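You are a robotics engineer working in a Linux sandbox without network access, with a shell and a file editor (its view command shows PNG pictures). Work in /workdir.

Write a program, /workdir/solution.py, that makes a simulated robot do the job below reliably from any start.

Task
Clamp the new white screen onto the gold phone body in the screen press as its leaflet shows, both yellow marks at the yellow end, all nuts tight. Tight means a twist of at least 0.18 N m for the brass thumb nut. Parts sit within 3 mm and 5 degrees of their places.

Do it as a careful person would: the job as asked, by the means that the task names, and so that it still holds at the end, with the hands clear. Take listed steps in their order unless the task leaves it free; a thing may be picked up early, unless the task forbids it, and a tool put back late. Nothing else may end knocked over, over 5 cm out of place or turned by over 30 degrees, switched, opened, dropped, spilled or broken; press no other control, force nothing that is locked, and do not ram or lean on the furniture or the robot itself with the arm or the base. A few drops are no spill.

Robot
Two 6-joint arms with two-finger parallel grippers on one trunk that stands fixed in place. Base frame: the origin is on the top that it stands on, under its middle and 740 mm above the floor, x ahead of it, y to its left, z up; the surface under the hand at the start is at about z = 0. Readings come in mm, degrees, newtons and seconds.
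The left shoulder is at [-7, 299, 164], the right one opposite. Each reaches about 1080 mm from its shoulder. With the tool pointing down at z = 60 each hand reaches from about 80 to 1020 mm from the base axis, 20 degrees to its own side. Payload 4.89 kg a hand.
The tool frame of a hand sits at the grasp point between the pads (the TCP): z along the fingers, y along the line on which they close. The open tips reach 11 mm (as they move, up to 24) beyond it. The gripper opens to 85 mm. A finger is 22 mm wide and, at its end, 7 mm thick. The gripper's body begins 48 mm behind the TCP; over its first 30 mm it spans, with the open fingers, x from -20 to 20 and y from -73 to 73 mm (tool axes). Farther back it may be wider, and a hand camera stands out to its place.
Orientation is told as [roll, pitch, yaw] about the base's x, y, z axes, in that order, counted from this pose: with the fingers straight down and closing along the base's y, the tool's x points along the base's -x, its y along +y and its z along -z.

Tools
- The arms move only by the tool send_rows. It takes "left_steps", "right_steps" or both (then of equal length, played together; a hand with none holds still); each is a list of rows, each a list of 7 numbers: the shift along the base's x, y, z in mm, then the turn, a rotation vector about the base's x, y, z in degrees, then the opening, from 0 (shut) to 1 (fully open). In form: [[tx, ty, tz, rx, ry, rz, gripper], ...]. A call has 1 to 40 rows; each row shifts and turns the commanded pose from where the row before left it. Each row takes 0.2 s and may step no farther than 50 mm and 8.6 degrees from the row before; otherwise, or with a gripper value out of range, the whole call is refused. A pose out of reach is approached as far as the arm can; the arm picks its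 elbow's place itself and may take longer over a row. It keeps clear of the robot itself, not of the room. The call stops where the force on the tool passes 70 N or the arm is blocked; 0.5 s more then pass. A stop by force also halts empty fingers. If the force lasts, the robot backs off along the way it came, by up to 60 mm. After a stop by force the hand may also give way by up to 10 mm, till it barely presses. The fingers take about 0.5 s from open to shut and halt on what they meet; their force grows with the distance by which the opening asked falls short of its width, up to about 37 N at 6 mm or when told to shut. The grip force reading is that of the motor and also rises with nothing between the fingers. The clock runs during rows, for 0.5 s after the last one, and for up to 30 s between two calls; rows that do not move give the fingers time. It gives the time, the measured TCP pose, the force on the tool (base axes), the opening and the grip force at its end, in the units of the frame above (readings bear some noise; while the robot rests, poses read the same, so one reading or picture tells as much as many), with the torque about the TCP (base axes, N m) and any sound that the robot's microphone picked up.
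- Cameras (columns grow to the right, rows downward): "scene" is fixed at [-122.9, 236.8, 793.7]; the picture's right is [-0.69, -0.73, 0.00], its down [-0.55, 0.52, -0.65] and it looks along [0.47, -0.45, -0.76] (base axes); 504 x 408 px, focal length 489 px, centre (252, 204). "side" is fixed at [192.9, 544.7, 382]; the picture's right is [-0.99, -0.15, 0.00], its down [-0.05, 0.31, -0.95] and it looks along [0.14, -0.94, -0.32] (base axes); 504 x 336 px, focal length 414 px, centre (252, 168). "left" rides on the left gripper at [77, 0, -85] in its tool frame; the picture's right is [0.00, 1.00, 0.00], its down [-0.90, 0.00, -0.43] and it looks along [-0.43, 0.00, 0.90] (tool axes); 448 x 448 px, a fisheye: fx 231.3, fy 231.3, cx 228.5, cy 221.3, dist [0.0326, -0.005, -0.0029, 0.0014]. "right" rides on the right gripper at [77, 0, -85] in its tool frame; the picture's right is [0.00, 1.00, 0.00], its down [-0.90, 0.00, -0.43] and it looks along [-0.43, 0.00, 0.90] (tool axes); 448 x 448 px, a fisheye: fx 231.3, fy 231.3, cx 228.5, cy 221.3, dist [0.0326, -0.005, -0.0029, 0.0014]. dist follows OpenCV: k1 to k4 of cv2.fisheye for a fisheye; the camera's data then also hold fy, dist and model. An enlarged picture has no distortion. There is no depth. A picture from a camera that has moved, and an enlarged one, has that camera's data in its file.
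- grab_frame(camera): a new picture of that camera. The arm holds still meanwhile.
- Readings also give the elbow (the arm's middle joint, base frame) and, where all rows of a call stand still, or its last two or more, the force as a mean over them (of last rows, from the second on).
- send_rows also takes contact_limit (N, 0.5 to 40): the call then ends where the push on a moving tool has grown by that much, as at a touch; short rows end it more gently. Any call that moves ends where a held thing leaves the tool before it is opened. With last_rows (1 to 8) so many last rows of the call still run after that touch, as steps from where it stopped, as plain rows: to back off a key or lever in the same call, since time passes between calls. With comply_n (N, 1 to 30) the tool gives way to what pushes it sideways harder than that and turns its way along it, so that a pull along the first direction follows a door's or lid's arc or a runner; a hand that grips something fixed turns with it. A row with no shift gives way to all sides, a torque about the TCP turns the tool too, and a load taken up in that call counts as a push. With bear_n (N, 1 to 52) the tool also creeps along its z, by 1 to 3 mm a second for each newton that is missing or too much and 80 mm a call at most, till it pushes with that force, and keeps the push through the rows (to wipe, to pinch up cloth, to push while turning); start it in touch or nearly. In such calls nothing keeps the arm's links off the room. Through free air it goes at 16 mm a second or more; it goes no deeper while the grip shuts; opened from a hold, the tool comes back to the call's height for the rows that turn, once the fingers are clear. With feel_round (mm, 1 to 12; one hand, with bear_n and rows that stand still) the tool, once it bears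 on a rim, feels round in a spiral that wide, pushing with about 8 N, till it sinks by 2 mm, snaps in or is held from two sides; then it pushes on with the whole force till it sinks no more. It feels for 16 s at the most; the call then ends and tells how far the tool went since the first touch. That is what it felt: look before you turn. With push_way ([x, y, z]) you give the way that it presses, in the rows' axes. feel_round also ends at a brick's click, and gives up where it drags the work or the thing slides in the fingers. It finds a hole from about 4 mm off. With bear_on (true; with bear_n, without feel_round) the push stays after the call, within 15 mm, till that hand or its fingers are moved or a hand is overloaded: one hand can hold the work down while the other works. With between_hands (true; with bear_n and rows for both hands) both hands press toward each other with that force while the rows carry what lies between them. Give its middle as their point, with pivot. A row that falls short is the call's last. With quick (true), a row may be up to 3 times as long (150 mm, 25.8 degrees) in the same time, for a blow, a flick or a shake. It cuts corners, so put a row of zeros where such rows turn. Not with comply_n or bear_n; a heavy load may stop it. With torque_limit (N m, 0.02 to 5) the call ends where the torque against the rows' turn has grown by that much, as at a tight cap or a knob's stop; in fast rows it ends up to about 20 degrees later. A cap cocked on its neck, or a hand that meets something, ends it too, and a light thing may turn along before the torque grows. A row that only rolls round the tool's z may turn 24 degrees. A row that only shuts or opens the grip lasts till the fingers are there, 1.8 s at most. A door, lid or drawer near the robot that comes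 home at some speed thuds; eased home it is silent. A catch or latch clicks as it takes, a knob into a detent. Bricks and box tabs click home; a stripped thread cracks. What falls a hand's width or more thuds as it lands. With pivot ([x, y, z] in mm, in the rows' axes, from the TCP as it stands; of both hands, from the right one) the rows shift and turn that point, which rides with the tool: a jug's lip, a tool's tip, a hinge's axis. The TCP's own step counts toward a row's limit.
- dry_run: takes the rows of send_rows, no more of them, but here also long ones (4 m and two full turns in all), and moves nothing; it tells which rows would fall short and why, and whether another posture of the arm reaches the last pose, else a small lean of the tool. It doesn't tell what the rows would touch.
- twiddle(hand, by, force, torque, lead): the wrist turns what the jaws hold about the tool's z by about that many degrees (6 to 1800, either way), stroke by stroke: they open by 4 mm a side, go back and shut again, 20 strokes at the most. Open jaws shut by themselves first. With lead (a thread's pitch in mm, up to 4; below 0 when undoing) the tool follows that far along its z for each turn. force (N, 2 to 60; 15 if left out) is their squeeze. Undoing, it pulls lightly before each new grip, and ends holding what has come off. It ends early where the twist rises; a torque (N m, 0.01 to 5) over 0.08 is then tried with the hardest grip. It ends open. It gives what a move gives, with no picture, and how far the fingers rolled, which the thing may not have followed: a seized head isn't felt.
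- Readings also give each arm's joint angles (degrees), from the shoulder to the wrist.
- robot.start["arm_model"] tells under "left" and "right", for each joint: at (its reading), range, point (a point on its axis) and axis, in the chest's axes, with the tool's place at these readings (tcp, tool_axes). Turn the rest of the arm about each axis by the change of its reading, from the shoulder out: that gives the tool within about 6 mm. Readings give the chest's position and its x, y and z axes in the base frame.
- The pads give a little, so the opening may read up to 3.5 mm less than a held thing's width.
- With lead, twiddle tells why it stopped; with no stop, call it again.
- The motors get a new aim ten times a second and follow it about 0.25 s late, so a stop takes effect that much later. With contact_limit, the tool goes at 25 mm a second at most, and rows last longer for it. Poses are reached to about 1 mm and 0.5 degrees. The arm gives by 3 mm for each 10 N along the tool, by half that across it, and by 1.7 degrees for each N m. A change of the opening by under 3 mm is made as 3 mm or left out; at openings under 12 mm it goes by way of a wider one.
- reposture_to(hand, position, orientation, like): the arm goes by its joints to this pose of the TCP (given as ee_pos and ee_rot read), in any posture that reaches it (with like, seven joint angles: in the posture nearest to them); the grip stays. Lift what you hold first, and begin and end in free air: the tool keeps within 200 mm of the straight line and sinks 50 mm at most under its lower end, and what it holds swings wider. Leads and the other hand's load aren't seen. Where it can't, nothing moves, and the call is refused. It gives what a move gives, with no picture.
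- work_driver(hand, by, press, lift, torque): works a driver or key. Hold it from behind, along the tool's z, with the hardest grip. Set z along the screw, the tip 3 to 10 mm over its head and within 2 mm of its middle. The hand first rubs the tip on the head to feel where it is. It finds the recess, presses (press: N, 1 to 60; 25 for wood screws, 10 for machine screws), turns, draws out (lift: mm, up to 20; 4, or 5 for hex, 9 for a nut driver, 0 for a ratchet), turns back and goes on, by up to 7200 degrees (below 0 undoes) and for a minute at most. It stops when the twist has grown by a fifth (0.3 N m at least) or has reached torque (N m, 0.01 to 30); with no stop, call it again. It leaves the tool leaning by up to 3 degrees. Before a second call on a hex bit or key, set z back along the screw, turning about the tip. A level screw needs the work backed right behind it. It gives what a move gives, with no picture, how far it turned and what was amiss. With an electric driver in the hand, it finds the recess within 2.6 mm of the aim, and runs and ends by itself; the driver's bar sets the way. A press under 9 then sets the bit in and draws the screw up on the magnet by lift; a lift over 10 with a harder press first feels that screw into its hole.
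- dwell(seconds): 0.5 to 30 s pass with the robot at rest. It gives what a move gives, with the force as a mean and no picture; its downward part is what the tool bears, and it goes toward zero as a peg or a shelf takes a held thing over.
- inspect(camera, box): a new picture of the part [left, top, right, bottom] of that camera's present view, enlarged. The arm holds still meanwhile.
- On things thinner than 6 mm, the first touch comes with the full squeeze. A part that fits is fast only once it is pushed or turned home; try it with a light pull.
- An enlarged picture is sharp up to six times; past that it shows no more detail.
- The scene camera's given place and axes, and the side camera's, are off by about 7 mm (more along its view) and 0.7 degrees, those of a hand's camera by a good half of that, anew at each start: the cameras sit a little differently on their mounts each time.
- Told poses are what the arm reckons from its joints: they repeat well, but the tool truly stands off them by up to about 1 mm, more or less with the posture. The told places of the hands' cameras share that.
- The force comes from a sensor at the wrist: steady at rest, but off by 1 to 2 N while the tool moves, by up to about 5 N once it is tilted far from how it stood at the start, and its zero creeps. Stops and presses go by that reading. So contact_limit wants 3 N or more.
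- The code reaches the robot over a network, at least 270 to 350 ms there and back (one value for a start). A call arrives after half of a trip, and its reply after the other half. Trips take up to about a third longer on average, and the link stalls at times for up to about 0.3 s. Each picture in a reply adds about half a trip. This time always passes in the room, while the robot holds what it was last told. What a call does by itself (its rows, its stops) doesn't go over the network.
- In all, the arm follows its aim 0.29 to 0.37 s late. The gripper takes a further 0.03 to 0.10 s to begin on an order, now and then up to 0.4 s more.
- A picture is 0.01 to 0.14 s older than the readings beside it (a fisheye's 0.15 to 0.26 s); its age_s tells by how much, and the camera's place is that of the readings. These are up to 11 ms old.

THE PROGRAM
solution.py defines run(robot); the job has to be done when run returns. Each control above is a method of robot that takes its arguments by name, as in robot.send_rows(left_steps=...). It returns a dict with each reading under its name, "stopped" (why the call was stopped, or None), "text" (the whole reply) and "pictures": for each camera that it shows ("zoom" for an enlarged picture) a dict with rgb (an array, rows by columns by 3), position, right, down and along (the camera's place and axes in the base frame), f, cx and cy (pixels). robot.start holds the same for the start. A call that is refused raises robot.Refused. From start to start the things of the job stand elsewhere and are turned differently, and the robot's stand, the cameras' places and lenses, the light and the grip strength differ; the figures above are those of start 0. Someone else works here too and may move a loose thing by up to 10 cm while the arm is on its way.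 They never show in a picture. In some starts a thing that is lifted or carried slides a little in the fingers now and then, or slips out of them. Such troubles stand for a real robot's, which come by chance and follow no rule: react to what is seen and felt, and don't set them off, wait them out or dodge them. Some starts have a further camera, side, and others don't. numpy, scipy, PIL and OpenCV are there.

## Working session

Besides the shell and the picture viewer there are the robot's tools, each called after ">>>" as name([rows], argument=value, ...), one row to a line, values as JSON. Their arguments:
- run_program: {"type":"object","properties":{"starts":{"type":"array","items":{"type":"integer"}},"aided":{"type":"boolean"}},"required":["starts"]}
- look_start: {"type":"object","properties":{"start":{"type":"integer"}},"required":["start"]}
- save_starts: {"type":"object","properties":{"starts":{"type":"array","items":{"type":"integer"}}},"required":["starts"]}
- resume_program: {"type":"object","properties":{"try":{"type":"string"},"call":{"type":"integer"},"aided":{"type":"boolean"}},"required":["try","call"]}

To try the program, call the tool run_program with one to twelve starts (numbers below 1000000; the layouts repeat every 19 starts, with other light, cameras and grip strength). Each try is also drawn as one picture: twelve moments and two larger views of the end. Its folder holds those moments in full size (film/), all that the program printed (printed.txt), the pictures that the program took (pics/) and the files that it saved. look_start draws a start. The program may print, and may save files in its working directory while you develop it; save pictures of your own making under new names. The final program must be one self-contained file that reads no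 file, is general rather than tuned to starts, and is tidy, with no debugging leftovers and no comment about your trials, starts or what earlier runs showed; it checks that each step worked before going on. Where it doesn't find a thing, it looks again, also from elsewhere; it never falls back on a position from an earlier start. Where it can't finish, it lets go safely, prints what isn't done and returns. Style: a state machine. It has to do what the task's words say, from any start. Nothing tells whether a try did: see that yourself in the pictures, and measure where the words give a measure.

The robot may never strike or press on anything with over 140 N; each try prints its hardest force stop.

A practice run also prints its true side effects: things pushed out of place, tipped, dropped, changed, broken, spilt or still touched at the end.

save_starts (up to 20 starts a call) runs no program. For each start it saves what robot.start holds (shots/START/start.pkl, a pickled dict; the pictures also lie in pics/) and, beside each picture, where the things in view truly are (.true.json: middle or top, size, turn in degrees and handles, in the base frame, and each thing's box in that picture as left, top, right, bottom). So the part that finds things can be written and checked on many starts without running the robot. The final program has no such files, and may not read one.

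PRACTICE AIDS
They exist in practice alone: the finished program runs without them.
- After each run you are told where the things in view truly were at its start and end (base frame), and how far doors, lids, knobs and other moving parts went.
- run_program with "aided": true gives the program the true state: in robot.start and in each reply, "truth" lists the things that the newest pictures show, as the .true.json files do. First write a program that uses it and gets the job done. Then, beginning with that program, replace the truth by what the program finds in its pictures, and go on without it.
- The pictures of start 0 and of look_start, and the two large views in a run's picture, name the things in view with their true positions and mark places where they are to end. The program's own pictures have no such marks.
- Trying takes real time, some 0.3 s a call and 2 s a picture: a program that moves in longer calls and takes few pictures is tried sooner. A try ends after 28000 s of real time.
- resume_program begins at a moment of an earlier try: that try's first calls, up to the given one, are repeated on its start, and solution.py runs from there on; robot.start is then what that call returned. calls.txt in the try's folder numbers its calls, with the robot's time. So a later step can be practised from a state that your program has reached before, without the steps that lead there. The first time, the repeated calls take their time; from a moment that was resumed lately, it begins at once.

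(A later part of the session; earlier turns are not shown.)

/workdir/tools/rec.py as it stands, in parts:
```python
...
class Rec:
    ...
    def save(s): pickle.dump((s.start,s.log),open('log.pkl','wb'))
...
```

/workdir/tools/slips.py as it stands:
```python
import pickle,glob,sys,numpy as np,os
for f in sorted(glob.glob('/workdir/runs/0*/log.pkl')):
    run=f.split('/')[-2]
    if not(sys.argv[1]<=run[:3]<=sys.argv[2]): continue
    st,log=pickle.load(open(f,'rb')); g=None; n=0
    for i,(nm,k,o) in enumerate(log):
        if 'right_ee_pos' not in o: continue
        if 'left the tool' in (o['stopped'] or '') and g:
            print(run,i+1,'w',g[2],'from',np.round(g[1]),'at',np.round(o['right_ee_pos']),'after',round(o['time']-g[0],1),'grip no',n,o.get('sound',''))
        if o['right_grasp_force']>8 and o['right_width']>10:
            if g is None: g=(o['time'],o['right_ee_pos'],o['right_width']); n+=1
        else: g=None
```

>>> run_program(starts=[3,4,5,7,10,12,14,18], aided=true)

```text
start 3: the program ran to its end; ended at 1498 s after 710 calls; force stops 0; side effects: none; picture: runs/038_start3/film.png
truly, at the start (base frame, mm): gold phone body middle [151.0, -71.0, 4.0], turned 74.0 degrees; new white screen middle [296.0, -270.0, 15.0], turned -90.0 degrees; red pressure plate middle [439.0, -228.0, 17.0], turned 10.0 degrees; orange buffer middle [414.0, -355.0, 8.0], turned 160.0 degrees; orange buffer middle [88.0, -225.0, 8.0], turned 103.0 degrees; orange buffer middle [246.0, -464.0, 8.0], turned 113.0 degrees; orange buffer middle [217.0, -153.0, 8.0], turned 177.0 degrees; brass thumb nut middle [469.0, -335.0, 7.0], turned 66.0 degrees; brass thumb nut middle [345.0, -431.0, 7.0], turned 89.0 degrees; brass thumb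 nut middle [309.0, -361.0, 7.0], turned 98.0 degrees; brass thumb nut middle [452.0, -398.0, 7.0], turned 111.0 degrees; screen press leaflet middle [619.0, -195.0, 133.0], turned -90.0 degrees; rear housing middle [356.0, 220.0, 14.0], turned -90.0 degrees; folded orange t-shirt middle [270.0, -712.0, 29.0], turned -89.0 degrees; folded orange t-shirt middle [277.0, -709.0, 9.0], turned -91.0 degrees; screen rest middle [296.0, -270.0, 7.0], turned -90.0 degrees
truly, at the end (base frame, mm): gold phone body middle [357.0, -40.0, 18.0], turned -90.0 degrees; new white screen middle [356.0, -40.0, 22.0], turned -90.0 degrees; red pressure plate middle [357.0, -40.0, 40.0], turned 90.0 degrees; orange buffer middle [406.0, 6.0, 40.0], turned -161.0 degrees; orange buffer middle [306.0, 6.0, 40.0], turned 78.0 degrees; orange buffer middle [305.0, -86.0, 40.0], turned 157.0 degrees; orange buffer middle [406.0, -85.0, 40.0], turned 173.0 degrees; brass thumb nut middle [306.0, 6.0, 60.0], turned 158.0 degrees; brass thumb nut middle [306.0, -86.0, 60.0], turned 143.0 degrees; brass thumb nut middle [406.0, -86.0, 60.0], turned 157.0 degrees; brass thumb nut middle [406.0, 6.0, 60.0], turned 143.0 degrees; rear housing middle [356.0, 220.0, 14.0], turned -90.0 degrees; screen rest middle [296.0, -270.0, 7.0], turned -90.0 degrees; bar phone leaflet middle [620.0, 365.0, 133.0], turned -90.0 degrees; number keypad middle [416.0, 505.0, 3.0], turned -90.0 degrees; steel inner frame middle [416.0, 345.0, 4.0], turned -90.0 degrees
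fast end

start 4: the program ran to its end; ended at 1711 s after 811 calls; force stops 0; side effects: none; picture: runs/038_start4/film.png
truly, at the start (base frame, mm): gold phone body middle [275.0, -165.0, 4.0], turned -101.0 degrees; new white screen middle [236.0, -282.0, 15.0], turned -78.0 degrees; red pressure plate middle [451.0, -220.0, 17.0], turned 0.0 degrees; orange buffer middle [562.0, -446.0, 8.0], turned 157.0 degrees; orange buffer middle [358.0, -239.0, 8.0], turned -28.0 degrees; orange buffer middle [165.0, -400.0, 8.0], turned 152.0 degrees; orange buffer middle [431.0, -445.0, 8.0], turned 159.0 degrees; brass thumb nut middle [367.0, -379.0, 7.0], turned 81.0 degrees; brass thumb nut middle [303.0, -364.0, 7.0], turned 122.0 degrees; brass thumb nut middle [436.0, -344.0, 7.0], turned 68.0 degrees; brass thumb nut middle [479.0, -478.0, 7.0], turned -76.0 degrees; screen press leaflet middle [619.0, -195.0, 133.0], turned -90.0 degrees; folded orange t-shirt middle [270.0, -712.0, 29.0], turned -89.0 degrees; folded orange t-shirt middle [277.0, -709.0, 9.0], turned -91.0 degrees; rear housing middle [356.0, 220.0, 14.0], turned -90.0 degrees; screen rest middle [236.0, -282.0, 7.0], turned -78.0 degrees
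truly, at the end (base frame, mm): gold phone body middle [356.0, -40.0, 18.0], turned -90.0 degrees; new white screen middle [356.0, -41.0, 22.0], turned -90.0 degrees; red pressure plate middle [356.0, -40.0, 40.0], turned 90.0 degrees; orange buffer middle [406.0, -85.0, 40.0], turned -115.0 degrees; orange buffer middle [307.0, -86.0, 40.0], turned -53.0 degrees; orange buffer middle [306.0, 6.0, 40.0], turned -159.0 degrees; orange buffer middle [407.0, 6.0, 40.0], turned -134.0 degrees; brass thumb nut middle [406.0, -86.0, 60.0], turned 157.0 degrees; brass thumb nut middle [306.0, 6.0, 60.0], turned -169.0 degrees; brass thumb nut middle [406.0, 6.0, 60.0], turned 158.0 degrees; brass thumb nut middle [306.0, -86.0, 60.0], turned -16.0 degrees; rear housing middle [356.0, 220.0, 14.0], turned -90.0 degrees; bar phone leaflet middle [620.0, 365.0, 133.0], turned -90.0 degrees; steel inner frame middle [416.0, 345.0, 4.0], turned -90.0 degrees; number keypad middle [416.0, 505.0, 3.0], turned -90.0 degrees; screen rest middle [236.0, -282.0, 7.0], turned -78.0 degrees
put buffer: the hand met something on its way down
put buffer: the fingers met something on their way down
fast end

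start 5: the program ran to its end; ended at 2775 s after 1289 calls; force stops 0; side effects: none; picture: runs/038_start5/film.png
truly, at the start (base frame, mm): gold phone body middle [157.0, -81.0, 4.0], turned -173.0 degrees; new white screen middle [214.0, -200.0, 15.0], turned -94.0 degrees; red pressure plate middle [390.0, -161.0, 17.0], turned 0.0 degrees; orange buffer middle [444.0, -417.0, 8.0], turned 100.0 degrees; orange buffer middle [252.0, -65.0, 8.0], turned 76.0 degrees; orange buffer middle [403.0, -286.0, 8.0], turned 172.0 degrees; orange buffer middle [238.0, -271.0, 8.0], turned -64.0 degrees; brass thumb nut middle [281.0, -338.0, 7.0], turned 118.0 degrees; brass thumb nut middle [224.0, -327.0, 7.0], turned -50.0 degrees; brass thumb nut middle [339.0, -287.0, 7.0], turned 38.0 degrees; brass thumb nut middle [298.0, -401.0, 7.0], turned 100.0 degrees; folded orange t-shirt middle [220.0, -662.0, 29.0], turned -89.0 degrees; folded orange t-shirt middle [227.0, -659.0, 9.0], turned -91.0 degrees; screen press leaflet middle [569.0, -145.0, 133.0], turned -90.0 degrees; screen rest middle [214.0, -200.0, 7.0], turned -94.0 degrees; rear housing middle [306.0, 270.0, 14.0], turned -90.0 degrees
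truly, at the end (base frame, mm): gold phone body middle [306.0, 9.0, 18.0], turned -90.0 degrees; new white screen middle [306.0, 10.0, 22.0], turned -90.0 degrees; red pressure plate middle [306.0, 10.0, 40.0], turned 90.0 degrees; orange buffer middle [336.0, 25.0, 40.0], turned 159.0 degrees; orange buffer middle [357.0, -36.0, 40.0], turned 17.0 degrees; orange buffer middle [256.0, -35.0, 40.0], turned 167.0 degrees; orange buffer middle [356.0, 57.0, 40.0], turned -23.0 degrees; brass thumb nut middle [281.0, -338.0, 7.0], turned 118.0 degrees; brass thumb nut middle [224.0, -327.0, 7.0], turned -50.0 degrees; brass thumb nut middle [339.0, -287.0, 7.0], turned 38.0 degrees; brass thumb nut middle [298.0, -401.0, 7.0], turned 100.0 degrees; bar phone leaflet middle [570.0, 415.0, 133.0], turned -90.0 degrees; screen rest middle [214.0, -203.0, 7.0], turned -97.0 degrees; steel inner frame middle [366.0, 395.0, 4.0], turned -90.0 degrees; number keypad middle [366.0, 555.0, 3.0], turned -90.0 degrees; screen press leaflet middle [569.0, -145.0, 133.0], turned -90.0 degrees
put buffer: the fingers missed the orange buffer
put buffer: no orange buffer is to be seen
put buffer: the fingers missed the orange buffer
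put buffer: no orange buffer is to be seen
put buffer: the fingers missed the orange buffer
put buffer: the fingers missed the orange buffer
put buffer: no orange buffer is to be seen
Not done: put buffer, and the steps after it.

start 7: the program ran to its end; ended at 1654 s after 792 calls; force stops 0; side effects: none; picture: runs/038_start7/film.png
truly, at the start (base frame, mm): gold phone body middle [144.0, -122.0, 4.0], turned -69.0 degrees; new white screen middle [287.0, -222.0, 15.0], turned -94.0 degrees; red pressure plate middle [433.0, -224.0, 17.0], turned 2.0 degrees; orange buffer middle [171.0, -421.0, 8.0], turned 121.0 degrees; orange buffer middle [153.0, -235.0, 8.0], turned -68.0 degrees; orange buffer middle [307.0, -282.0, 8.0], turned -55.0 degrees; orange buffer middle [307.0, -483.0, 8.0], turned -101.0 degrees; brass thumb nut middle [470.0, -343.0, 7.0], turned 88.0 degrees; brass thumb nut middle [235.0, -319.0, 7.0], turned -109.0 degrees; brass thumb nut middle [368.0, -359.0, 7.0], turned 73.0 degrees; brass thumb nut middle [248.0, -376.0, 7.0], turned -147.0 degrees; screen press leaflet middle [619.0, -195.0, 133.0], turned -90.0 degrees; folded orange t-shirt middle [270.0, -712.0, 29.0], turned -89.0 degrees; folded orange t-shirt middle [277.0, -709.0, 9.0], turned -91.0 degrees; screen rest middle [287.0, -222.0, 7.0], turned -94.0 degrees; rear housing middle [356.0, 220.0, 14.0], turned -90.0 degrees
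truly, at the end (base frame, mm): gold phone body middle [356.0, -40.0, 18.0], turned -90.0 degrees; new white screen middle [356.0, -40.0, 22.0], turned -90.0 degrees; red pressure plate middle [357.0, -40.0, 40.0], turned 90.0 degrees; orange buffer middle [307.0, -86.0, 40.0], turned -175.0 degrees; orange buffer middle [407.0, -86.0, 40.0], turned -60.0 degrees; orange buffer middle [407.0, 7.0, 40.0], turned -37.0 degrees; orange buffer middle [306.0, 7.0, 40.0], turned -60.0 degrees; brass thumb nut middle [306.0, 6.0, 60.0], turned 157.0 degrees; brass thumb nut middle [406.0, -86.0, 60.0], turned -12.0 degrees; brass thumb nut middle [406.0, 6.0, 60.0], turned 124.0 degrees; brass thumb nut middle [306.0, -86.0, 60.0], turned -127.0 degrees; rear housing middle [356.0, 220.0, 14.0], turned -90.0 degrees; screen rest middle [286.0, -224.0, 7.0], turned -97.0 degrees; bar phone leaflet middle [620.0, 365.0, 133.0], turned -90.0 degrees; steel inner frame middle [416.0, 345.0, 4.0], turned -90.0 degrees; number keypad middle [416.0, 505.0, 3.0], turned -90.0 degrees
put nut: the fingers missed the brass thumb nut
fast end

start 10: the program ran to its end; ended at 1921 s after 880 calls; force stops 0; side effects: none; picture: runs/038_start10/film.png
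truly, at the start (base frame, mm): gold phone body middle [150.0, -98.0, 4.0], turned -67.0 degrees; new white screen middle [189.0, -213.0, 15.0], turned -81.0 degrees; red pressure plate middle [451.0, -220.0, 17.0], turned 0.0 degrees; orange buffer middle [399.0, -114.0, 8.0], turned 122.0 degrees; orange buffer middle [486.0, -396.0, 8.0], turned -135.0 degrees; orange buffer middle [463.0, -121.0, 8.0], turned -90.0 degrees; orange buffer middle [305.0, -427.0, 8.0], turned -55.0 degrees; brass thumb nut middle [288.0, -261.0, 7.0], turned -104.0 degrees; brass thumb nut middle [368.0, -339.0, 7.0], turned -150.0 degrees; brass thumb nut middle [323.0, -213.0, 7.0], turned 80.0 degrees; brass thumb nut middle [434.0, -369.0, 7.0], turned 86.0 degrees; screen press leaflet middle [619.0, -195.0, 133.0], turned -90.0 degrees; folded orange t-shirt middle [270.0, -712.0, 29.0], turned -89.0 degrees; folded orange t-shirt middle [277.0, -709.0, 9.0], turned -91.0 degrees
truly, at the end (base frame, mm): gold phone body middle [356.0, -40.0, 18.0], turned -90.0 degrees; new white screen middle [356.0, -40.0, 22.0], turned -90.0 degrees; red pressure plate middle [287.0, -141.0, 40.0], turned 67.0 degrees; orange buffer middle [399.0, -114.0, 8.0], turned 122.0 degrees; orange buffer middle [486.0, -396.0, 8.0], turned -135.0 degrees; orange buffer middle [463.0, -121.0, 8.0], turned -90.0 degrees; orange buffer middle [305.0, -427.0, 8.0], turned -55.0 degrees; brass thumb nut middle [288.0, -261.0, 7.0], turned -104.0 degrees; brass thumb nut middle [368.0, -339.0, 7.0], turned -150.0 degrees; brass thumb nut middle [321.0, -220.0, 7.0], turned 87.0 degrees; brass thumb nut middle [434.0, -369.0, 7.0], turned 86.0 degrees; folded orange t-shirt middle [270.0, -712.0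, 29.0], turned -89.0 degrees; folded orange t-shirt middle [277.0, -709.0, 9.0], turned -91.0 degrees; bar phone leaflet middle [620.0, 365.0, 133.0], turned -90.0 degrees; steel inner frame middle [416.0, 345.0, 4.0], turned -90.0 degrees; number keypad middle [416.0, 505.0, 3.0], turned -90.0 degrees
lay plate: no red pressure plate is to be seen
lay plate: no red pressure plate is to be seen
lay plate: no red pressure plate is to be seen
lay plate: no red pressure plate is to be seen
lay plate: no red pressure plate is to be seen
lay plate: no red pressure plate is to be seen
lay plate: no red pressure plate is to be seen
Not done: lay plate, and the steps after it.

start 12: the program ran to its end; ended at 2117 s after 893 calls; force stops 0; side effects: none; picture: runs/038_start12/film.png
truly, at the start (base frame, mm): gold phone body middle [198.0, -87.0, 4.0], turned -141.0 degrees; new white screen middle [176.0, -255.0, 15.0], turned -53.0 degrees; red pressure plate middle [205.0, -444.0, 17.0], turned -105.0 degrees; orange buffer middle [347.0, -463.0, 8.0], turned -11.0 degrees; orange buffer middle [451.0, -344.0, 8.0], turned 112.0 degrees; orange buffer middle [476.0, -415.0, 8.0], turned -18.0 degrees; orange buffer middle [294.0, -211.0, 8.0], turned -10.0 degrees; brass thumb nut middle [303.0, -335.0, 7.0], turned -108.0 degrees; brass thumb nut middle [336.0, -418.0, 7.0], turned -89.0 degrees; brass thumb nut middle [377.0, -297.0, 7.0], turned -168.0 degrees; brass thumb nut middle [415.0, -413.0, 7.0], turned -113.0 degrees; screen press leaflet middle [610.0, -186.0, 133.0], turned -89.0 degrees; folded orange t-shirt middle [270.0, -712.0, 29.0], turned -89.0 degrees; screen rest middle [176.0, -255.0, 7.0], turned -53.0 degrees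; rear housing middle [356.0, 220.0, 14.0], turned -90.0 degrees; folded orange t-shirt middle [277.0, -709.0, 9.0], turned -91.0 degrees
truly, at the end (base frame, mm): gold phone body middle [356.0, -39.0, 18.0], turned -90.0 degrees; new white screen middle [329.0, -173.0, 2.0], turned 97.0 degrees; red pressure plate middle [205.0, -444.0, 17.0], turned -105.0 degrees; orange buffer middle [347.0, -463.0, 8.0], turned -11.0 degrees; orange buffer middle [451.0, -344.0, 8.0], turned 112.0 degrees; orange buffer middle [476.0, -415.0, 8.0], turned -18.0 degrees; orange buffer middle [294.0, -212.0, 8.0], turned -11.0 degrees; brass thumb nut middle [303.0, -335.0, 7.0], turned -108.0 degrees; brass thumb nut middle [336.0, -418.0, 7.0], turned -89.0 degrees; brass thumb nut middle [377.0, -297.0, 7.0], turned -168.0 degrees; brass thumb nut middle [415.0, -413.0, 7.0], turned -113.0 degrees; screen press leaflet middle [610.0, -186.0, 133.0], turned -89.0 degrees; bar phone leaflet middle [620.0, 365.0, 133.0], turned -90.0 degrees; screen rest middle [176.0, -255.0, 7.0], turned -53.0 degrees; steel inner frame middle [416.0, 345.0, 4.0], turned -90.0 degrees; number keypad middle [416.0, 505.0, 3.0], turned -90.0 degrees
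lay screen: no new white screen is to be seen
lay screen: no new white screen is to be seen
lay screen: no new white screen is to be seen
lay screen: no new white screen is to be seen
lay screen: no new white screen is to be seen
lay screen: no new white screen is to be seen
lay screen: no new white screen is to be seen
Not done: lay screen, and the steps after it.

start 14: the program ran to its end; ended at 2142 s after 870 calls; force stops 0; side effects: none; picture: runs/038_start14/film.png
truly, at the start (base frame, mm): gold phone body middle [200.0, -13.0, 4.0], turned -120.0 degrees; new white screen middle [303.0, -222.0, 15.0], turned -89.0 degrees; red pressure plate middle [104.0, -185.0, 17.0], turned 9.0 degrees; orange buffer middle [284.0, -126.0, 8.0], turned -12.0 degrees; orange buffer middle [561.0, -372.0, 8.0], turned -146.0 degrees; orange buffer middle [340.0, -104.0, 8.0], turned -50.0 degrees; orange buffer middle [226.0, -288.0, 8.0], turned -62.0 degrees; brass thumb nut middle [398.0, -237.0, 7.0], turned 85.0 degrees; brass thumb nut middle [351.0, -367.0, 7.0], turned -98.0 degrees; brass thumb nut middle [373.0, -303.0, 7.0], turned 92.0 degrees; brass thumb nut middle [444.0, -328.0, 7.0], turned 59.0 degrees; screen press leaflet middle [569.0, -69.0, 133.0], turned -81.0 degrees; folded orange t-shirt middle [270.0, -662.0, 29.0], turned -89.0 degrees; screen rest middle [303.0, -222.0, 7.0], turned -89.0 degrees; folded orange t-shirt middle [277.0, -659.0, 9.0], turned -91.0 degrees
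truly, at the end (base frame, mm): gold phone body middle [356.0, 10.0, 18.0], turned -90.0 degrees; new white screen middle [311.0, -100.0, 13.0], turned 91.0 degrees; red pressure plate middle [104.0, -185.0, 17.0], turned 9.0 degrees; orange buffer middle [286.0, -135.0, 8.0], turned -11.0 degrees; orange buffer middle [561.0, -372.0, 8.0], turned -146.0 degrees; orange buffer middle [341.0, -113.0, 8.0], turned -52.0 degrees; orange buffer middle [226.0, -288.0, 8.0], turned -62.0 degrees; brass thumb nut middle [398.0, -237.0, 7.0], turned 85.0 degrees; brass thumb nut middle [351.0, -367.0, 7.0], turned -98.0 degrees; brass thumb nut middle [373.0, -303.0, 7.0], turned 92.0 degrees; brass thumb nut middle [444.0, -328.0, 7.0], turned 59.0 degrees; screen rest middle [303.0, -222.0, 7.0], turned -89.0 degrees; bar phone leaflet middle [620.0, 415.0, 133.0], turned -90.0 degrees; steel inner frame middle [416.0, 395.0, 4.0], turned -90.0 degrees; new display middle [281.0, 410.0, 3.0], turned -90.0 degrees; number keypad middle [416.0, 555.0, 3.0], turned -90.0 degrees
lay screen: no new white screen is to be seen
lay screen: no new white screen is to be seen
lay screen: no new white screen is to be seen
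lay screen: no new white screen is to be seen
lay screen: no new white screen is to be seen
lay screen: no new white screen is to be seen
lay screen: no new white screen is to be seen
Not done: lay screen, and the steps after it.

start 18: the program ran to its end; ended at 1932 s after 883 calls; force stops 0; side effects: none; picture: runs/038_start18/film.png
truly, at the start (base frame, mm): gold phone body middle [217.0, -165.0, 4.0], turned 85.0 degrees; new white screen middle [268.0, -282.0, 15.0], turned -76.0 degrees; red pressure plate middle [434.0, -217.0, 17.0], turned 4.0 degrees; orange buffer middle [498.0, -496.0, 8.0], turned -65.0 degrees; orange buffer middle [153.0, -273.0, 8.0], turned 36.0 degrees; orange buffer middle [137.0, -341.0, 8.0], turned -43.0 degrees; orange buffer middle [416.0, -367.0, 8.0], turned -18.0 degrees; brass thumb nut middle [408.0, -417.0, 7.0], turned -86.0 degrees; brass thumb nut middle [368.0, -346.0, 7.0], turned 180.0 degrees; brass thumb nut middle [344.0, -420.0, 7.0], turned 94.0 degrees; brass thumb nut middle [272.0, -419.0, 7.0], turned 169.0 degrees; folded orange t-shirt middle [270.0, -712.0, 29.0], turned -89.0 degrees; screen press leaflet middle [619.0, -195.0, 133.0], turned -90.0 degrees; folded orange t-shirt middle [277.0, -709.0, 9.0], turned -91.0 degrees; rear housing middle [356.0, 220.0, 14.0], turned -90.0 degrees; screen rest middle [268.0, -282.0, 7.0], turned -76.0 degrees
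truly, at the end (base frame, mm): gold phone body middle [356.0, -40.0, 18.0], turned -90.0 degrees; new white screen middle [356.0, -40.0, 22.0], turned -90.0 degrees; red pressure plate middle [356.0, -40.0, 40.0], turned 90.0 degrees; orange buffer middle [306.0, -85.0, 40.0], turned 13.0 degrees; orange buffer middle [406.0, -87.0, 40.0], turned 9.0 degrees; orange buffer middle [307.0, 7.0, 40.0], turned -24.0 degrees; orange buffer middle [406.0, 7.0, 40.0], turned 23.0 degrees; brass thumb nut middle [406.0, 6.0, 60.0], turned -38.0 degrees; brass thumb nut middle [306.0, 6.0, 60.0], turned -111.0 degrees; brass thumb nut middle [306.0, -86.0, 60.0], turned 143.0 degrees; brass thumb nut middle [406.0, -86.0, 60.0], turned -127.0 degrees; rear housing middle [356.0, 220.0, 14.0], turned -90.0 degrees; bar phone leaflet middle [620.0, 365.0, 133.0], turned -90.0 degrees; screen rest middle [267.0, -283.0, 7.0], turned -76.0 degrees; steel inner frame middle [416.0, 345.0, 4.0], turned -90.0 degrees; number keypad middle [416.0, 505.0, 3.0], turned -90.0 degrees
lay screen: the fingers missed the new white screen
lay screen: the fingers missed the new white screen
lay screen: the fingers missed the new white screen
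lay screen: the right arm did not arrive (stopped in row 7 (right hand): the held thing left the tool; the comfast end
```

```bash
cd /workdir && for s in 5 10 12 14 18; do echo "--- $s"; grep -n -E "DROP|drag|rearr" runs/038_start$s/notes.txt | cut -c1-100 | head -12; done; python3 - <<'EOF'
from PIL import Image, ImageDraw
import glob
W=375
im=Image.new('RGB',(4*W,3*W))
for c,s in enumerate((5,10,12,14)):
    z=sorted(glob.glob(f'runs/038_start{s}/pics/*_zoom.png'),key=lambda p:int(p.split('/')[-1].split('_')[0]))
    r=sorted(glob.glob(f'runs/038_start{s}/pics/*_right.png'),key=lambda p:int(p.split('/')[-1].split('_')[0]))
    for k,p in enumerate((r[-2],r[-3],z[-4])):
        i=Image.open(p).convert('RGB').resize((W,W)); ImageDraw.Draw(i).text((4,4),f'{s} '+p.split('/')[-1],fill=(255,255,0)); im.paste(i,(c*W,k*W))
im.save('/tmp/m.png')
EOF
```

```text
--- 5
26:DROP BODY [278.0, 10.0, 88.0]
45:DROP SCREEN [214.0, -200.0, 91.0]
66:DROP PLATE [234.0, -117.0, 116.0]
87:DROP BUFFER [356.0, 56.0, 115.0]
100:DROP BUFFER [292.0, -47.0, 115.0]
121:rearrange orange buffer True False None
122:drag [-13.86, -8.0]
138:rearrange orange buffer True False 1.21
180:drag [-8.0, -13.86]
206:rearrange orange buffer True False 1.21
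277:rearrange orange buffer True False 5.99
319:rearrange orange buffer True False 6.53
--- 10
8:DROP BODY [239.0, -120.0, 116.0]
27:DROP SCREEN [354.0, -40.0, 91.0]
38:DROP PLATE [336.0, -66.0, 114.0]
--- 12
8:DROP BODY [336.0, -60.0, 115.0]
27:DROP SCREEN [317.0, -86.0, 115.0]
--- 14
8:DROP BODY [256.0, -20.0, 114.0]
27:DROP SCREEN [336.0, -19.0, 115.0]
--- 18
8:DROP BODY [234.0, -134.0, 115.0]
27:DROP SCREEN [336.0, -64.0, 115.0]
88:DROP PLATE [319.0, -186.0, 115.0]
109:DROP BUFFER [416.0, -368.0, 88.0]
122:DROP BUFFER [281.0, -149.0, 115.0]
165:rearrange orange buffer False False 38.91
186:DROP NUT [406.0, 6.0, 115.0]
200:DROP NUT [347.0, -284.0, 115.0]
233:rearrange brass thumb nut False False 15.23
```

View /tmp/m.png

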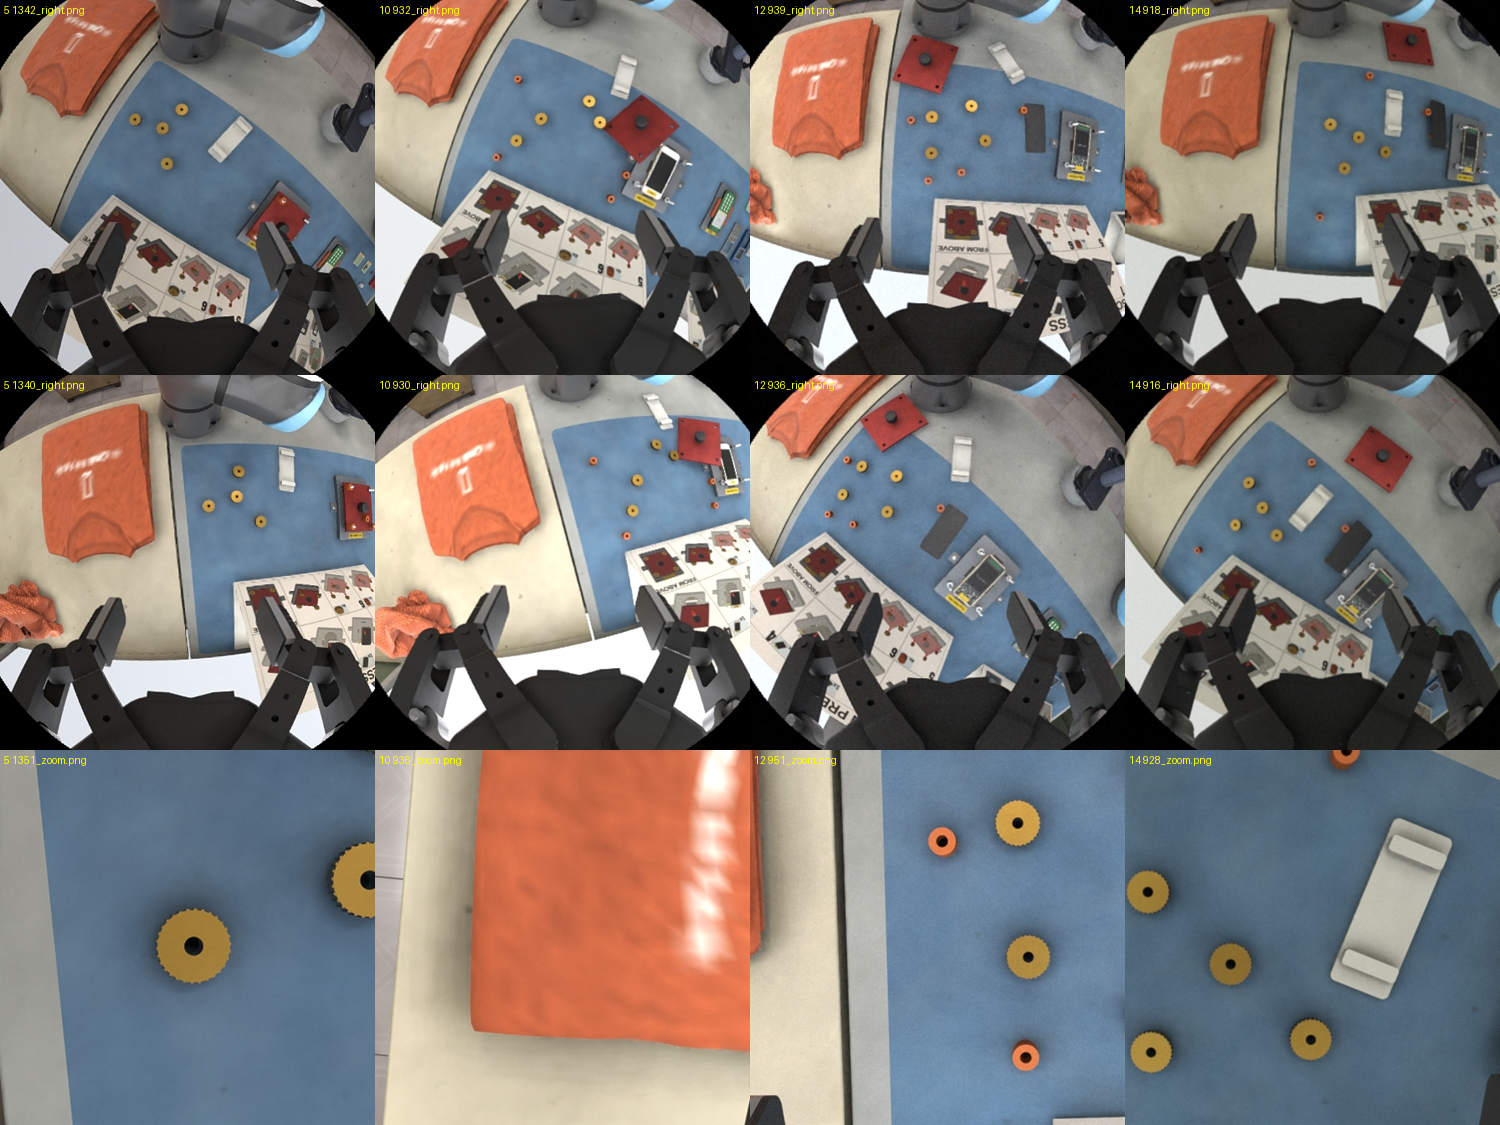

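```bash
cd /workdir && python3 tools/slips.py 015 038 | cut -c1-150; sed -n 100,215p runs/038_start5/notes.txt | cut -c1-170 | grep -v "look orange buffer False.* 0\.[0-5]"
```

```text
019_start6 355 w 16.0 from [  76. -611.   29.] at [ 156. -604.  115.] after 3.8 grip no 12 
019_start6 467 w 25.2 from [ 251. -532.   28.] at [ 301. -495.  115.] after 3.6 grip no 14 
019_start7 82 w 54.7 from [ 287. -221.   34.] at [ 327. -114.  115.] after 4.1 grip no 2 
026_start5 118 w 28.1 from [ 389. -161.   36.] at [ 389. -161.   71.] after 1.4 grip no 3 
026_start6 488 w 24.8 from [ 329. -607.   27.] at [ 363. -551.  116.] after 3.8 grip no 12 
026_start6 528 w 24.4 from [ 332. -603.   26.] at [ 390. -316.  115.] after 5.3 grip no 13 
026_start7 79 w 55.1 from [ 286. -222.   32.] at [349. -57. 115.] after 4.0 grip no 2 
027_start10 274 w 23.8 from [ 323. -213.   27.] at [ 357. -122.  115.] after 3.6 grip no 8 
028_start0 736 w 26.7 from [354. -40.  75.] at [354. -41. 110.] after 1.4 grip no 18 
028_start0 916 w 26.7 from [361. -43.  76.] at [360. -43. 112.] after 1.3 grip no 19 
028_start1 681 w 26.9 from [354. -41.  72.] at [354. -41. 108.] after 1.4 grip no 18 
028_start1 1013 w 26.9 from [353. -42.  74.] at [353. -42. 109.] after 1.4 grip no 19 
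028_start1 1114 w 26.9 from [352. -40.  74.] at [352. -39. 109.] after 1.4 grip no 20 
028_start17 1020 w 26.6 from [355. -38.  74.] at [355. -38. 109.] after 1.4 grip no 23 
028_start17 1129 w 26.6 from [354. -42.  75.] at [354. -42. 110.] after 1.5 grip no 24 
028_start17 1375 w 26.6 from [355. -42.  73.] at [354. -42. 108.] after 1.5 grip no 25 
028_start17 1479 w 26.6 from [358. -44.  75.] at [357. -44. 110.] after 1.5 grip no 26 
028_start18 242 w 27.5 from [ 355. -224.   39.] at [ 285. -158.  115.] after 5.0 grip no 6 
028_start7 154 w 55.1 from [ 326. -135.   27.] at [355. -46. 113.] after 3.5 grip no 4 
035_start6 121 w 27.6 from [ 445. -410.   36.] at [ 444. -410.   71.] after 1.6 grip no 3 
035_start6 266 w 15.5 from [ 436. -674.   27.] at [ 353. -616.  115.] after 3.8 grip no 7 
035_start7 391 w 23.5 from [ 279. -283.   26.] at [ 282. -224.  115.] after 3.4 grip no 10 
038_start10 54 w 58.1 from [177. -88.  22.] at [ 239. -120.  116.] after 3.6 grip no 1 
038_start18 275 w 54.7 from [ 335. -135.   28.] at [355. -40.  84.] after 4.4 grip no 4 
DROP BUFFER [292.0, -47.0, 115.0]
put buffer: forced drop
== put_buffer call 360 t 791.4
seen buffer:0.92@238,-271 nut:0.91@282,-338 nut:0.90@338,-288 nut:0.90@299,-402 nut:0.88@225,-329 bufferL:0.85@253,-64 bufferL:0.81@280,-68 bufferL:0.77@338,17 nut:0.68@2
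recognise orange buffer False [0.95, 0.95] [237.83, -271.24, -3.78, 0.0, 0.0, 35.0]
  measured [237.69, -271.03, -0.99, 0.0, 0.0, 35.0] 1.0 1.0
recognise orange buffer True [0.86, 0.86] [237.47, -271.07, -0.0, 0.0, 0.0, 155.0]
recognise orange buffer False [0.95, 0.95] [237.83, -271.24, -3.78, 0.0, 0.0, 35.0]
  take orange buffer [237.2, -270.6, 28.2, 0.4, 7.9, 5.1] [0.28, -0.11, -0.2, -0.4, 0.1, -0.1] w 14.9 16.7 [-0.5, -0.9, -1.0]
  lowered [0.14, 0.19, 5.19, 0.24, 0.41, -0.3] [-0.6, -0.3, 0.1]
  felt [0.04, 0.69, 0.79, -0.06, 1.21, -0.3] [-0.8, -2.0, 0.4] stopped in row 2 (right hand): it sank and bears again, or is held from two sides; the commanded pose is no
== put_buffer call 408 t 896.9
recognise orange buffer False [0.93, 0.9] [279.17, -53.43, -185.25, 0.0, 0.0, 78.0]
recognise orange buffer True [0.85, 0.86] [278.68, -68.71, 3.13, 0.0, 0.0, -172.0]
recognise orange buffer False [0.93, 0.9] [279.17, -53.43, -185.25, 0.0, 0.0, 78.0]
rearrange orange buffer True False None
drag [-13.86, -8.0]
recognise orange buffer False [0.81, 0.84] [264.69, -76.84, -4.93, 0.0, 0.0, -172.0]
  measured [264.46, -76.47, -0.91, 0.0, 0.0, -172.0] 1.0 1.0
recognise orange buffer True [0.74, 0.75] [264.82, -76.71, -0.0, 0.0, 0.0, 38.0]
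recognise orange buffer False [0.81, 0.84] [264.69, -76.84, -4.93, 0.0, 0.0, -172.0]
put buffer: the fingers met something on their way down
== put_buffer call 431 t 943.9
seen nut:0.89@338,-287 nut:0.87@299,-401 nut:0.86@224,-327 nut:0.86@282,-337 bufferL:0.83@336,22 bufferL:0.74@264,-77 bufferL:0.70@252,-64 bufferL:0.67@368,-16 bufferL:0.
recognise orange buffer False [0.67, 0.68] [356.67, 56.3, 17.47, 0.0, 0.0, 39.93]
  measured [357.32, 57.23, 15.06, 0.0, 0.0, 39.93] 0.51 0.5
recognise orange buffer True [0.77, 0.78] [332.21, 19.05, 72.97, 0.0, 0.0, 139.93]
recognise orange buffer False [0.67, 0.68] [356.67, 56.3, 17.47, 0.0, 0.0, 39.93]
rearrange orange buffer True False 1.21
  take orange buffer [332.1, 19.1, 98.0, 0.2, -0.2, 49.7] [0.11, -0.05, 0.17, -0.2, 0.2, 0.23] w 10.8 0.1 [-0.7, -0.5, -0.7]
put buffer: the fingers missed the orange buffer
== put_buffer call 461 t 1004.5
seen nut:0.91@225,-327 nut:0.89@339,-287 nut:0.89@282,-338 nut:0.87@299,-400 bufferL:0.80@336,23 bufferL:0.75@265,-76 bufferL:0.69@252,-62
recognise orange buffer False [0.67, 0.68] [356.46, 55.65, 18.04, 0.0, 0.0, 69.93]
  measured [357.06, 56.5, 15.96, 0.0, 0.0, 69.93] 0.49 0.48
recognise orange buffer True [0.77, 0.79] [331.5, 17.12, 78.32, 0.0, 0.0, -130.07]
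recognise orange buffer False [0.67, 0.68] [356.46, 55.65, 18.04, 0.0, 0.0, 69.93]
recognise orange buffer False [0.83, 0.85] [264.42, -76.7, -7.01, 0.0, 0.0, 138.0]
  measured [264.15, -76.58, -0.32, 0.0, 0.0, 138.0] 1.0 1.0
recognise orange buffer True [0.75, 0.77] [264.41, -76.95, 1.33, 0.0, 0.0, 38.0]
recognise orange buffer False [0.83, 0.85] [264.42, -76.7, -7.01, 0.0, 0.0, 138.0]
put buffer: the fingers met something on their way down
== put_buffer call 492 t 1072.6
seen nut:0.92@338,-288 nut:0.91@281,-337 nut:0.90@299,-402 nut:0.89@224,-327 bufferL:0.76@251,-63 bufferL:0.75@265,-77 bufferL:0.74@336,23 bufferL:0.67@369,17
recognise orange buffer False [0.86, 0.84] [264.67, -76.67, -3.2, 0.0, 0.0, -122.0]
  measured [264.44, -76.48, -1.08, 0.0, 0.0, -122.0] 1.0 1.0
recognise orange buffer True [0.76, 0.78] [264.91, -76.68, -0.0, 0.0, 0.0, 38.0]
recognise orange buffer False [0.86, 0.84] [264.67, -76.67, -3.2, 0.0, 0.0, -122.0]
put buffer: the fingers met something on their way down
== put_buffer call 521 t 1141.1
seen nut:0.89@339,-286 nut:0.87@298,-401 nut:0.87@282,-337 nut:0.86@225,-326 bufferL:0.84@338,22 bufferL:0.75@265,-77 bufferL:0.72@252,-64 bufferL:0.68@368,-16 bufferL:0.
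recognise orange buffer False [0.67, 0.67] [356.05, 56.21, 18.53, 0.0, 0.0, 39.93]
  measured [356.2, 55.98, 17.7, 0.0, 0.0, 39.93] 0.55 0.54
recognise orange buffer True [0.77, 0.79] [331.4, 18.38, 76.13, 0.0, 0.0, -130.07]
recognise orange buffer False [0.67, 0.67] [356.05, 56.21, 18.53, 0.0, 0.0, 39.93]
recognise orange buffer False [0.85, 0.88] [264.45, -76.58, -6.93, 0.0, 0.0, 140.0]
  measured [263.99, -76.63, -0.77, 0.0, 0.0, 140.0] 1.0 1.0
recognise orange buffer True [0.78, 0.8] [264.43, -76.85, 1.19, 0.0, 0.0, 40.0]
recognise orange buffer False [0.85, 0.88] [264.45, -76.58, -6.93, 0.0, 0.0, 140.0]
drag [-8.0, -13.86]
recognise orange buffer False [0.94, 0.93] [256.72, -89.51, -7.06, 0.0, 0.0, 140.0]
  measured [256.99, -89.59, -1.94, 0.0, 0.0, 140.0] 1.0 1.0
recognise orange buffer True [0.87, 0.86] [256.89, -89.41, 0.0, 0.0, 0.0, -10.0]
recognise orange buffer False [0.94, 0.93] [256.72, -89.51, -7.06, 0.0, 0.0, 140.0]
  take orange buffer [256.2, -90.3, 26.5, 0.3, -0.2, 95.2] [0.28, 0.32, 0.2, -0.3, 0.2, -0.2] w 15.7 17.9 [-0.4, -0.2, 0.1]
  lowered [-0.31, 0.48, 0.43, 0.08, 0.1, 0.07] [-0.1, -0.2, 0.3]
== put_buffer call 578 t 1261.4
recognise orange buffer False [0.9, 0.91] [251.01, -62.74, -4.47, 0.0, 0.0, 132.0]
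  measured [250.82, -62.97, 0.55, 0.0, 0.0, 132.0] 1.0 1.0
recognise orange buffer True [0.84, 0.83] [250.87, -62.58, -0.0, 0.0, 0.0, 2.0]
recognise orange buffer False [0.9, 0.91] [251.01, -62.74, -4.47, 0.0, 0.0, 132.0]
  take orange buffer [250.1, -67.6, 28.1, 0.1, 7.9, 87.3] [0.04, 0.26, -0.1, -0.1, 0.1, -0.3] w 15.7 18.0 [-0.5, -0.2, 0.0]
  lowered [0.34, -0.24, 0.4, 0.29, -0.32, 0.14] [-0.5, -0.6, 0.6]
== put_buffer call 614 t 1325.5
seen nut:0.90@227,-327 nut:0.89@339,-287 nut:0.88@282,-338 nut:0.87@299,-402 bufferL:0.79@336,23
recognise orange buffer False [0.67, 0.68] [357.17, 57.38, 14.75, 0.0, 0.0, 69.93]
  measured [357.47, 57.6, 13.31, 0.0, 0.0, 69.93] 0.51 0.54
recognise orange buffer True [0.77, 0.78] [332.11, 19.45, 73.05, 0.0, 0.0, -40.07]
recognise orange buffer False [0.67, 0.68] [357.17, 57.38, 14.75, 0.0, 0.0, 69.93]
rearrange orange buffer True False 1.21
  take orange buffer [332.1, 19.2, 98.5, 0.3, 0.0, 49.8] [0.01, 0.25, -0.25, -0.3, 0.0, 0.13] w 11.1 0.1 [-0.5, 0.0, -0.1]
put buffer: the fingers missed the orange buffer
== put_buffer call 639 t 1378.4
seen nut:0.90@282,-338 nut:0.90@299,-402 nut:0.90@338,-288 nut:0.89@225,-329 bufferL:0.77@336,23
recognise orange buffer False [0.66, 0.68] [355.99, 54.97, 20.26, 0.0, 0.0, 19.93]
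  measured [356.59, 56.18, 17.01, 0.0, 0.0, 19.93] 0.51 0.52
```

```bash
cd /workdir && sed -n 38,52p runs/038_start10/notes.txt | cut -c1-200; sed -n 27,32p runs/038_start12/notes.txt | cut -c1-200; sed -n 27,32p runs/038_start14/notes.txt | cut -c1-200; sed -n 27,88p runs/038_start18/notes.txt | grep -v " look .* 0\.[0-5]" | cut -c1-170; cat tools/off.py
```

```text
DROP PLATE [336.0, -66.0, 114.0]
lay plate: forced drop
== lay_plate call 172 t 356.1
  look red pressure plate False [1.04, -2.29, -1.38, -1.59, -0.01, 0.1] 0.19
  look red pressure plate False [-2.65, 1.0, 0.36, -0.66, -0.26, -0.12] 0.26
  look red pressure plate False [-0.26, 1.69, -2.04, -8.79, 3.5, 2.15] 0.14
seen nut:0.88@368,-339 nut:0.87@433,-368 buffer:0.86@306,-429 nut:0.86@289,-261 buffer:0.85@485,-394 buffer:0.84@461,-124 buffer:0.81@398,-115 nut:0.72@321,-220 nut:0.70@484,-397 nut:0.69@398,-115 nut
seen nut:0.92@287,-263 buffer:0.91@305,-428 nut:0.91@367,-340 nut:0.87@432,-370 buffer:0.85@483,-397 buffer:0.80@459,-124 buffer:0.77@396,-117 nut:0.72@319,-222 nut:0.69@304,-429 nut:0.69@485,-395 nut
seen nut:0.92@433,-369 nut:0.91@368,-339 buffer:0.90@484,-396 nut:0.88@288,-261 buffer:0.88@306,-427 buffer:0.84@461,-123 buffer:0.82@398,-116 nut:0.73@320,-222 nut:0.73@398,-116 plate:0.71@289,-134 n
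recognise red pressure plate False [0.65, 0.6] [289.79, -131.71, -15.22, 0.0, 0.0, 159.0]
  measured [290.53, -133.36, -8.16, 9.52, 1.73, 156.69] 0.37 0.41
seen nut:0.90@432,-369 nut:0.89@368,-339 buffer:0.86@306,-430 nut:0.85@288,-260 buffer:0.85@484,-398 buffer:0.85@461,-124 buffer:0.81@396,-114 nut:0.70@320,-222 nut:0.70@398,-115 nut:0.69@461,-124 nut
seen nut:0.91@367,-340 buffer:0.91@305,-428 nut:0.90@289,-262 nut:0.88@432,-370 buffer:0.83@483,-397 buffer:0.81@459,-124 buffer:0.77@396,-117 nut:0.73@319,-222 nut:0.69@304,-429 nut:0.68@485,-395 nut
recognise red pressure plate False [0.47, 0.48] [141.82, -797.13, 28.66, 0.0, 0.0, 3.0]
  measured [145.93, -793.7, 21.6, -5.81, -14.58, 5.13] 0.26 0.33
DROP SCREEN [317.0, -86.0, 115.0]
lay screen: forced drop
== lay_screen call 131 t 264.3
  look new white screen False [-0.58, -1.92, 4.52, 8.15, -0.32, -0.13] 0.54
  look new white screen False [0.31, -0.55, 2.64, -0.51, 2.1, -0.55] 0.55
  look new white screen False [-0.77, -0.42, 1.32, 4.53, -0.96, -0.52] 0.56
DROP SCREEN [336.0, -19.0, 115.0]
lay screen: forced drop
== lay_screen call 118 t 256.8
  look new white screen False [-0.74, -1.88, 4.95, 8.4, -0.39, -0.05] 0.63
  look new white screen False [-0.75, 0.8, 8.69, -6.38, 1.96, 0.03] 0.6
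  look new white screen False [-0.63, -1.82, 3.98, 13.81, -0.19, -0.01] 0.7
DROP SCREEN [336.0, -64.0, 115.0]
lay screen: forced drop
== lay_screen call 132 t 284.3
  look new white screen False [-1.31, -0.29, 1.33, 4.79, -0.72, -0.27] 0.6
seen nut:0.92@409,-417 buffer:0.91@415,-368 nut:0.91@345,-421 nut:0.90@368,-346 nut:0.87@274,-419 plate:0.87@436,-218 screen:0.85@329,-126 buffer:0.80@496,-495 buffer:0.7
recognise new white screen False [0.78, 0.76] [330.77, -124.03, 3.24, 0.0, 0.0, 0.0]
  measured [330.64, -125.26, 7.27, 16.84, -0.06, -0.09] 1.0 1.0
  take new white screen [331.7, -130.5, 31.3, 16.9, -0.4, -0.2] [-1.14, 0.51, -5.95, -0.48, 0.14, -0.07] w 44.4 6.7 [0.8, -5.4, 12.4]
lay screen: the fingers missed the new white screen
== lay_screen call 166 t 362.1
  look new white screen False [-1.25, -0.17, 1.43, 4.83, -0.64, -0.25] 0.6
seen nut:0.91@408,-419 nut:0.89@368,-346 nut:0.89@272,-421 nut:0.88@344,-421 plate:0.88@433,-219 buffer:0.87@415,-365 buffer:0.84@496,-498 screen:0.84@332,-127 buffer:0.7
recognise new white screen False [0.76, 0.76] [330.94, -123.47, 2.76, 0.0, 0.0, -2.0]
  measured [331.34, -124.42, 8.19, 17.7, 0.26, -0.11] 1.0 1.0
  take new white screen [331.5, -131.1, 31.1, -17.8, 0.0, 179.5] [-0.83, 1.51, -5.54, 0.6, -0.03, 0.29] w 44.0 6.9 [0.9, -5.7, 9.6]
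lay screen: the fingers missed the new white screen
== lay_screen call 201 t 443.9
  look new white screen False [-1.18, -0.33, 1.44, 4.74, -0.71, -0.25] 0.6
seen nut:0.95@344,-421 nut:0.92@407,-417 nut:0.90@368,-348 nut:0.89@271,-421 buffer:0.88@414,-368 plate:0.86@433,-219 buffer:0.81@156,-274 screen:0.81@333,-131 buffer:0.8
recognise new white screen False [0.74, 0.72] [334.64, -126.63, 8.0, 0.0, 0.0, -1.0]
  measured [335.5, -128.28, 7.52, 16.43, -0.61, -0.17] 1.0 1.0
  take new white screen [335.6, -133.2, 33.8, 16.6, 20.4, 6.0] [-0.89, -0.54, -6.49, 0.28, 0.31, -0.09] w 43.5 4.7 [1.4, -4.2, 15.7]
lay screen: the fingers missed the new white screen
== lay_screen call 236 t 529.1
  look new white screen False [0.54, -0.38, 3.35, -0.75, 3.18, -0.63] 0.6
  look new white screen False [-1.12, -0.29, 1.42, 4.69, -0.62, -0.27] 0.6
seen nut:0.92@408,-417 nut:0.92@368,-346 buffer:0.91@415,-368 nut:0.90@345,-421 nut:0.88@272,-422 plate:0.86@436,-218 buffer:0.82@496,-495 screen:0.79@336,-129 buffer:0.7
recognise new white screen False [0.73, 0.72] [335.02, -128.39, 2.98, 0.0, 0.0, 0.0]
  measured [335.58, -129.7, 6.3, 15.51, -0.18, 0.27] 1.0 1.0
  take new white screen [334.6, -135.0, 27.6, 14.3, -0.2, 0.2] [0.95, 0.53, -2.71, 0.81, -0.05, -0.01] w 54.7 37.8 [-2.1, -0.4, 14.3]
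lay screen: the right arm did not arrive (stopped in row 7 (right hand): the held thing left the tool; the commanded pose is now the measured one)
== lay_screen call 278 t 619.4
  look new white screen False [7.31, -0.94, -1.13, 2.65, -0.09, 8.09] 0.61
seen nut:0.91@408,-419 nut:0.89@273,-420 nut:0.89@368,-346 nut:0.89@345,-422 buffer:0.88@415,-365 plate:0.88@433,-219 buffer:0.85@496,-498 screen:0.80@371,-36 buffer:0.76
recognise new white screen False [0.72, 0.68] [370.14, -41.41, 23.4, 0.0, 0.0, 10.0]
  measured [371.96, -39.78, 15.86, 2.28, -0.52, 8.2] 0.82 0.87
  look new white screen False [-1.3, -1.1, 5.17, -0.46, -0.24, -0.03] 1.0
  take new white screen [370.5, -41.1, 42.7, 0.0, 8.0, 8.2] [-0.08, -0.11, -1.61, 0.0, -0.0, -0.03] w 55.3 37.6 [-0.3, -1.4, 6.3]
  screen at [-0.38, -0.1, 2.84, 0.13, -0.05, -0.14] [0.5, -0.2, 0.1]
== lay_plate call 338 t 742.9
recognise red pressure plate False [0.92, 0.92] [434.49, -217.5, -0.0, 0.0, 0.0, 94.0]
  measured [434.09, -217.7, 0.13, -0.08, 0.06, 94.07] 1.0 1.0
  take red pressure plate [433.7, -217.4, 35.6, -0.1, 0.1, 3.8] [0.23, 0.01, 0.06, 0.1, -0.1, 0.34] w 28.1 38.1 [1.6, -0.3, 0.7]
DROP PLATE [319.0, -186.0, 115.0]
import sys,pickle,glob; sys.path.insert(0,'/workdir')
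from main import *
import main as M
np.set_printoptions(suppress=True,precision=2,linewidth=170)
class FR:
    def __init__(s,st): s.start=st
def load(run,cp=None):
    st,log=pickle.load(open(f'/workdir/runs/{run}/log.pkl','rb')); V=[]
    cps=[f'/workdir/runs/{cp}'] if cp else sorted(glob.glob(f'/workdir/runs/{run}/cp_*.pkl'),key=lambda f:int(f.split('_')[-1][:-4]))[-1:]
    if cps:
        a=Arm.__new__(Arm); vars(a).update(pickle.load(open(cps[0],'rb'))[0]); a.read(st); arms={'right':a}
    else: arms={h:Arm(FR(st),h) for h in('left','right')}
    for i,(n,k,o) in enumerate(log):
        if 'right_ee_pos' in o:
            for a in arms.values(): a.read(o)
        if n in('inspect','grab_frame') and k['camera'] in arms:
            v=View(list(o['pictures'].values())[0],arms[k['camera']]); v.call=i+1; v.truth=o.get('truth'); V.append(v)
    return st,log,arms,V
def grid(ims,out,cols):
    h=max(i.shape[0] for i in ims); w=max(i.shape[1] for i in ims); T=[]
    for i in ims:
        t=np.zeros((h,w,3),np.uint8); t[:i.shape[0],:i.shape[1]]=np.clip(i,0,255); T.append(t)
    while len(T)%cols: T.append(np.zeros((h,w,3),np.uint8))
    cv2.imwrite(out,np.vstack([np.hstack(T[i:i+cols]) for i in range(0,len(T),cols)])[:,:,::-1])
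```

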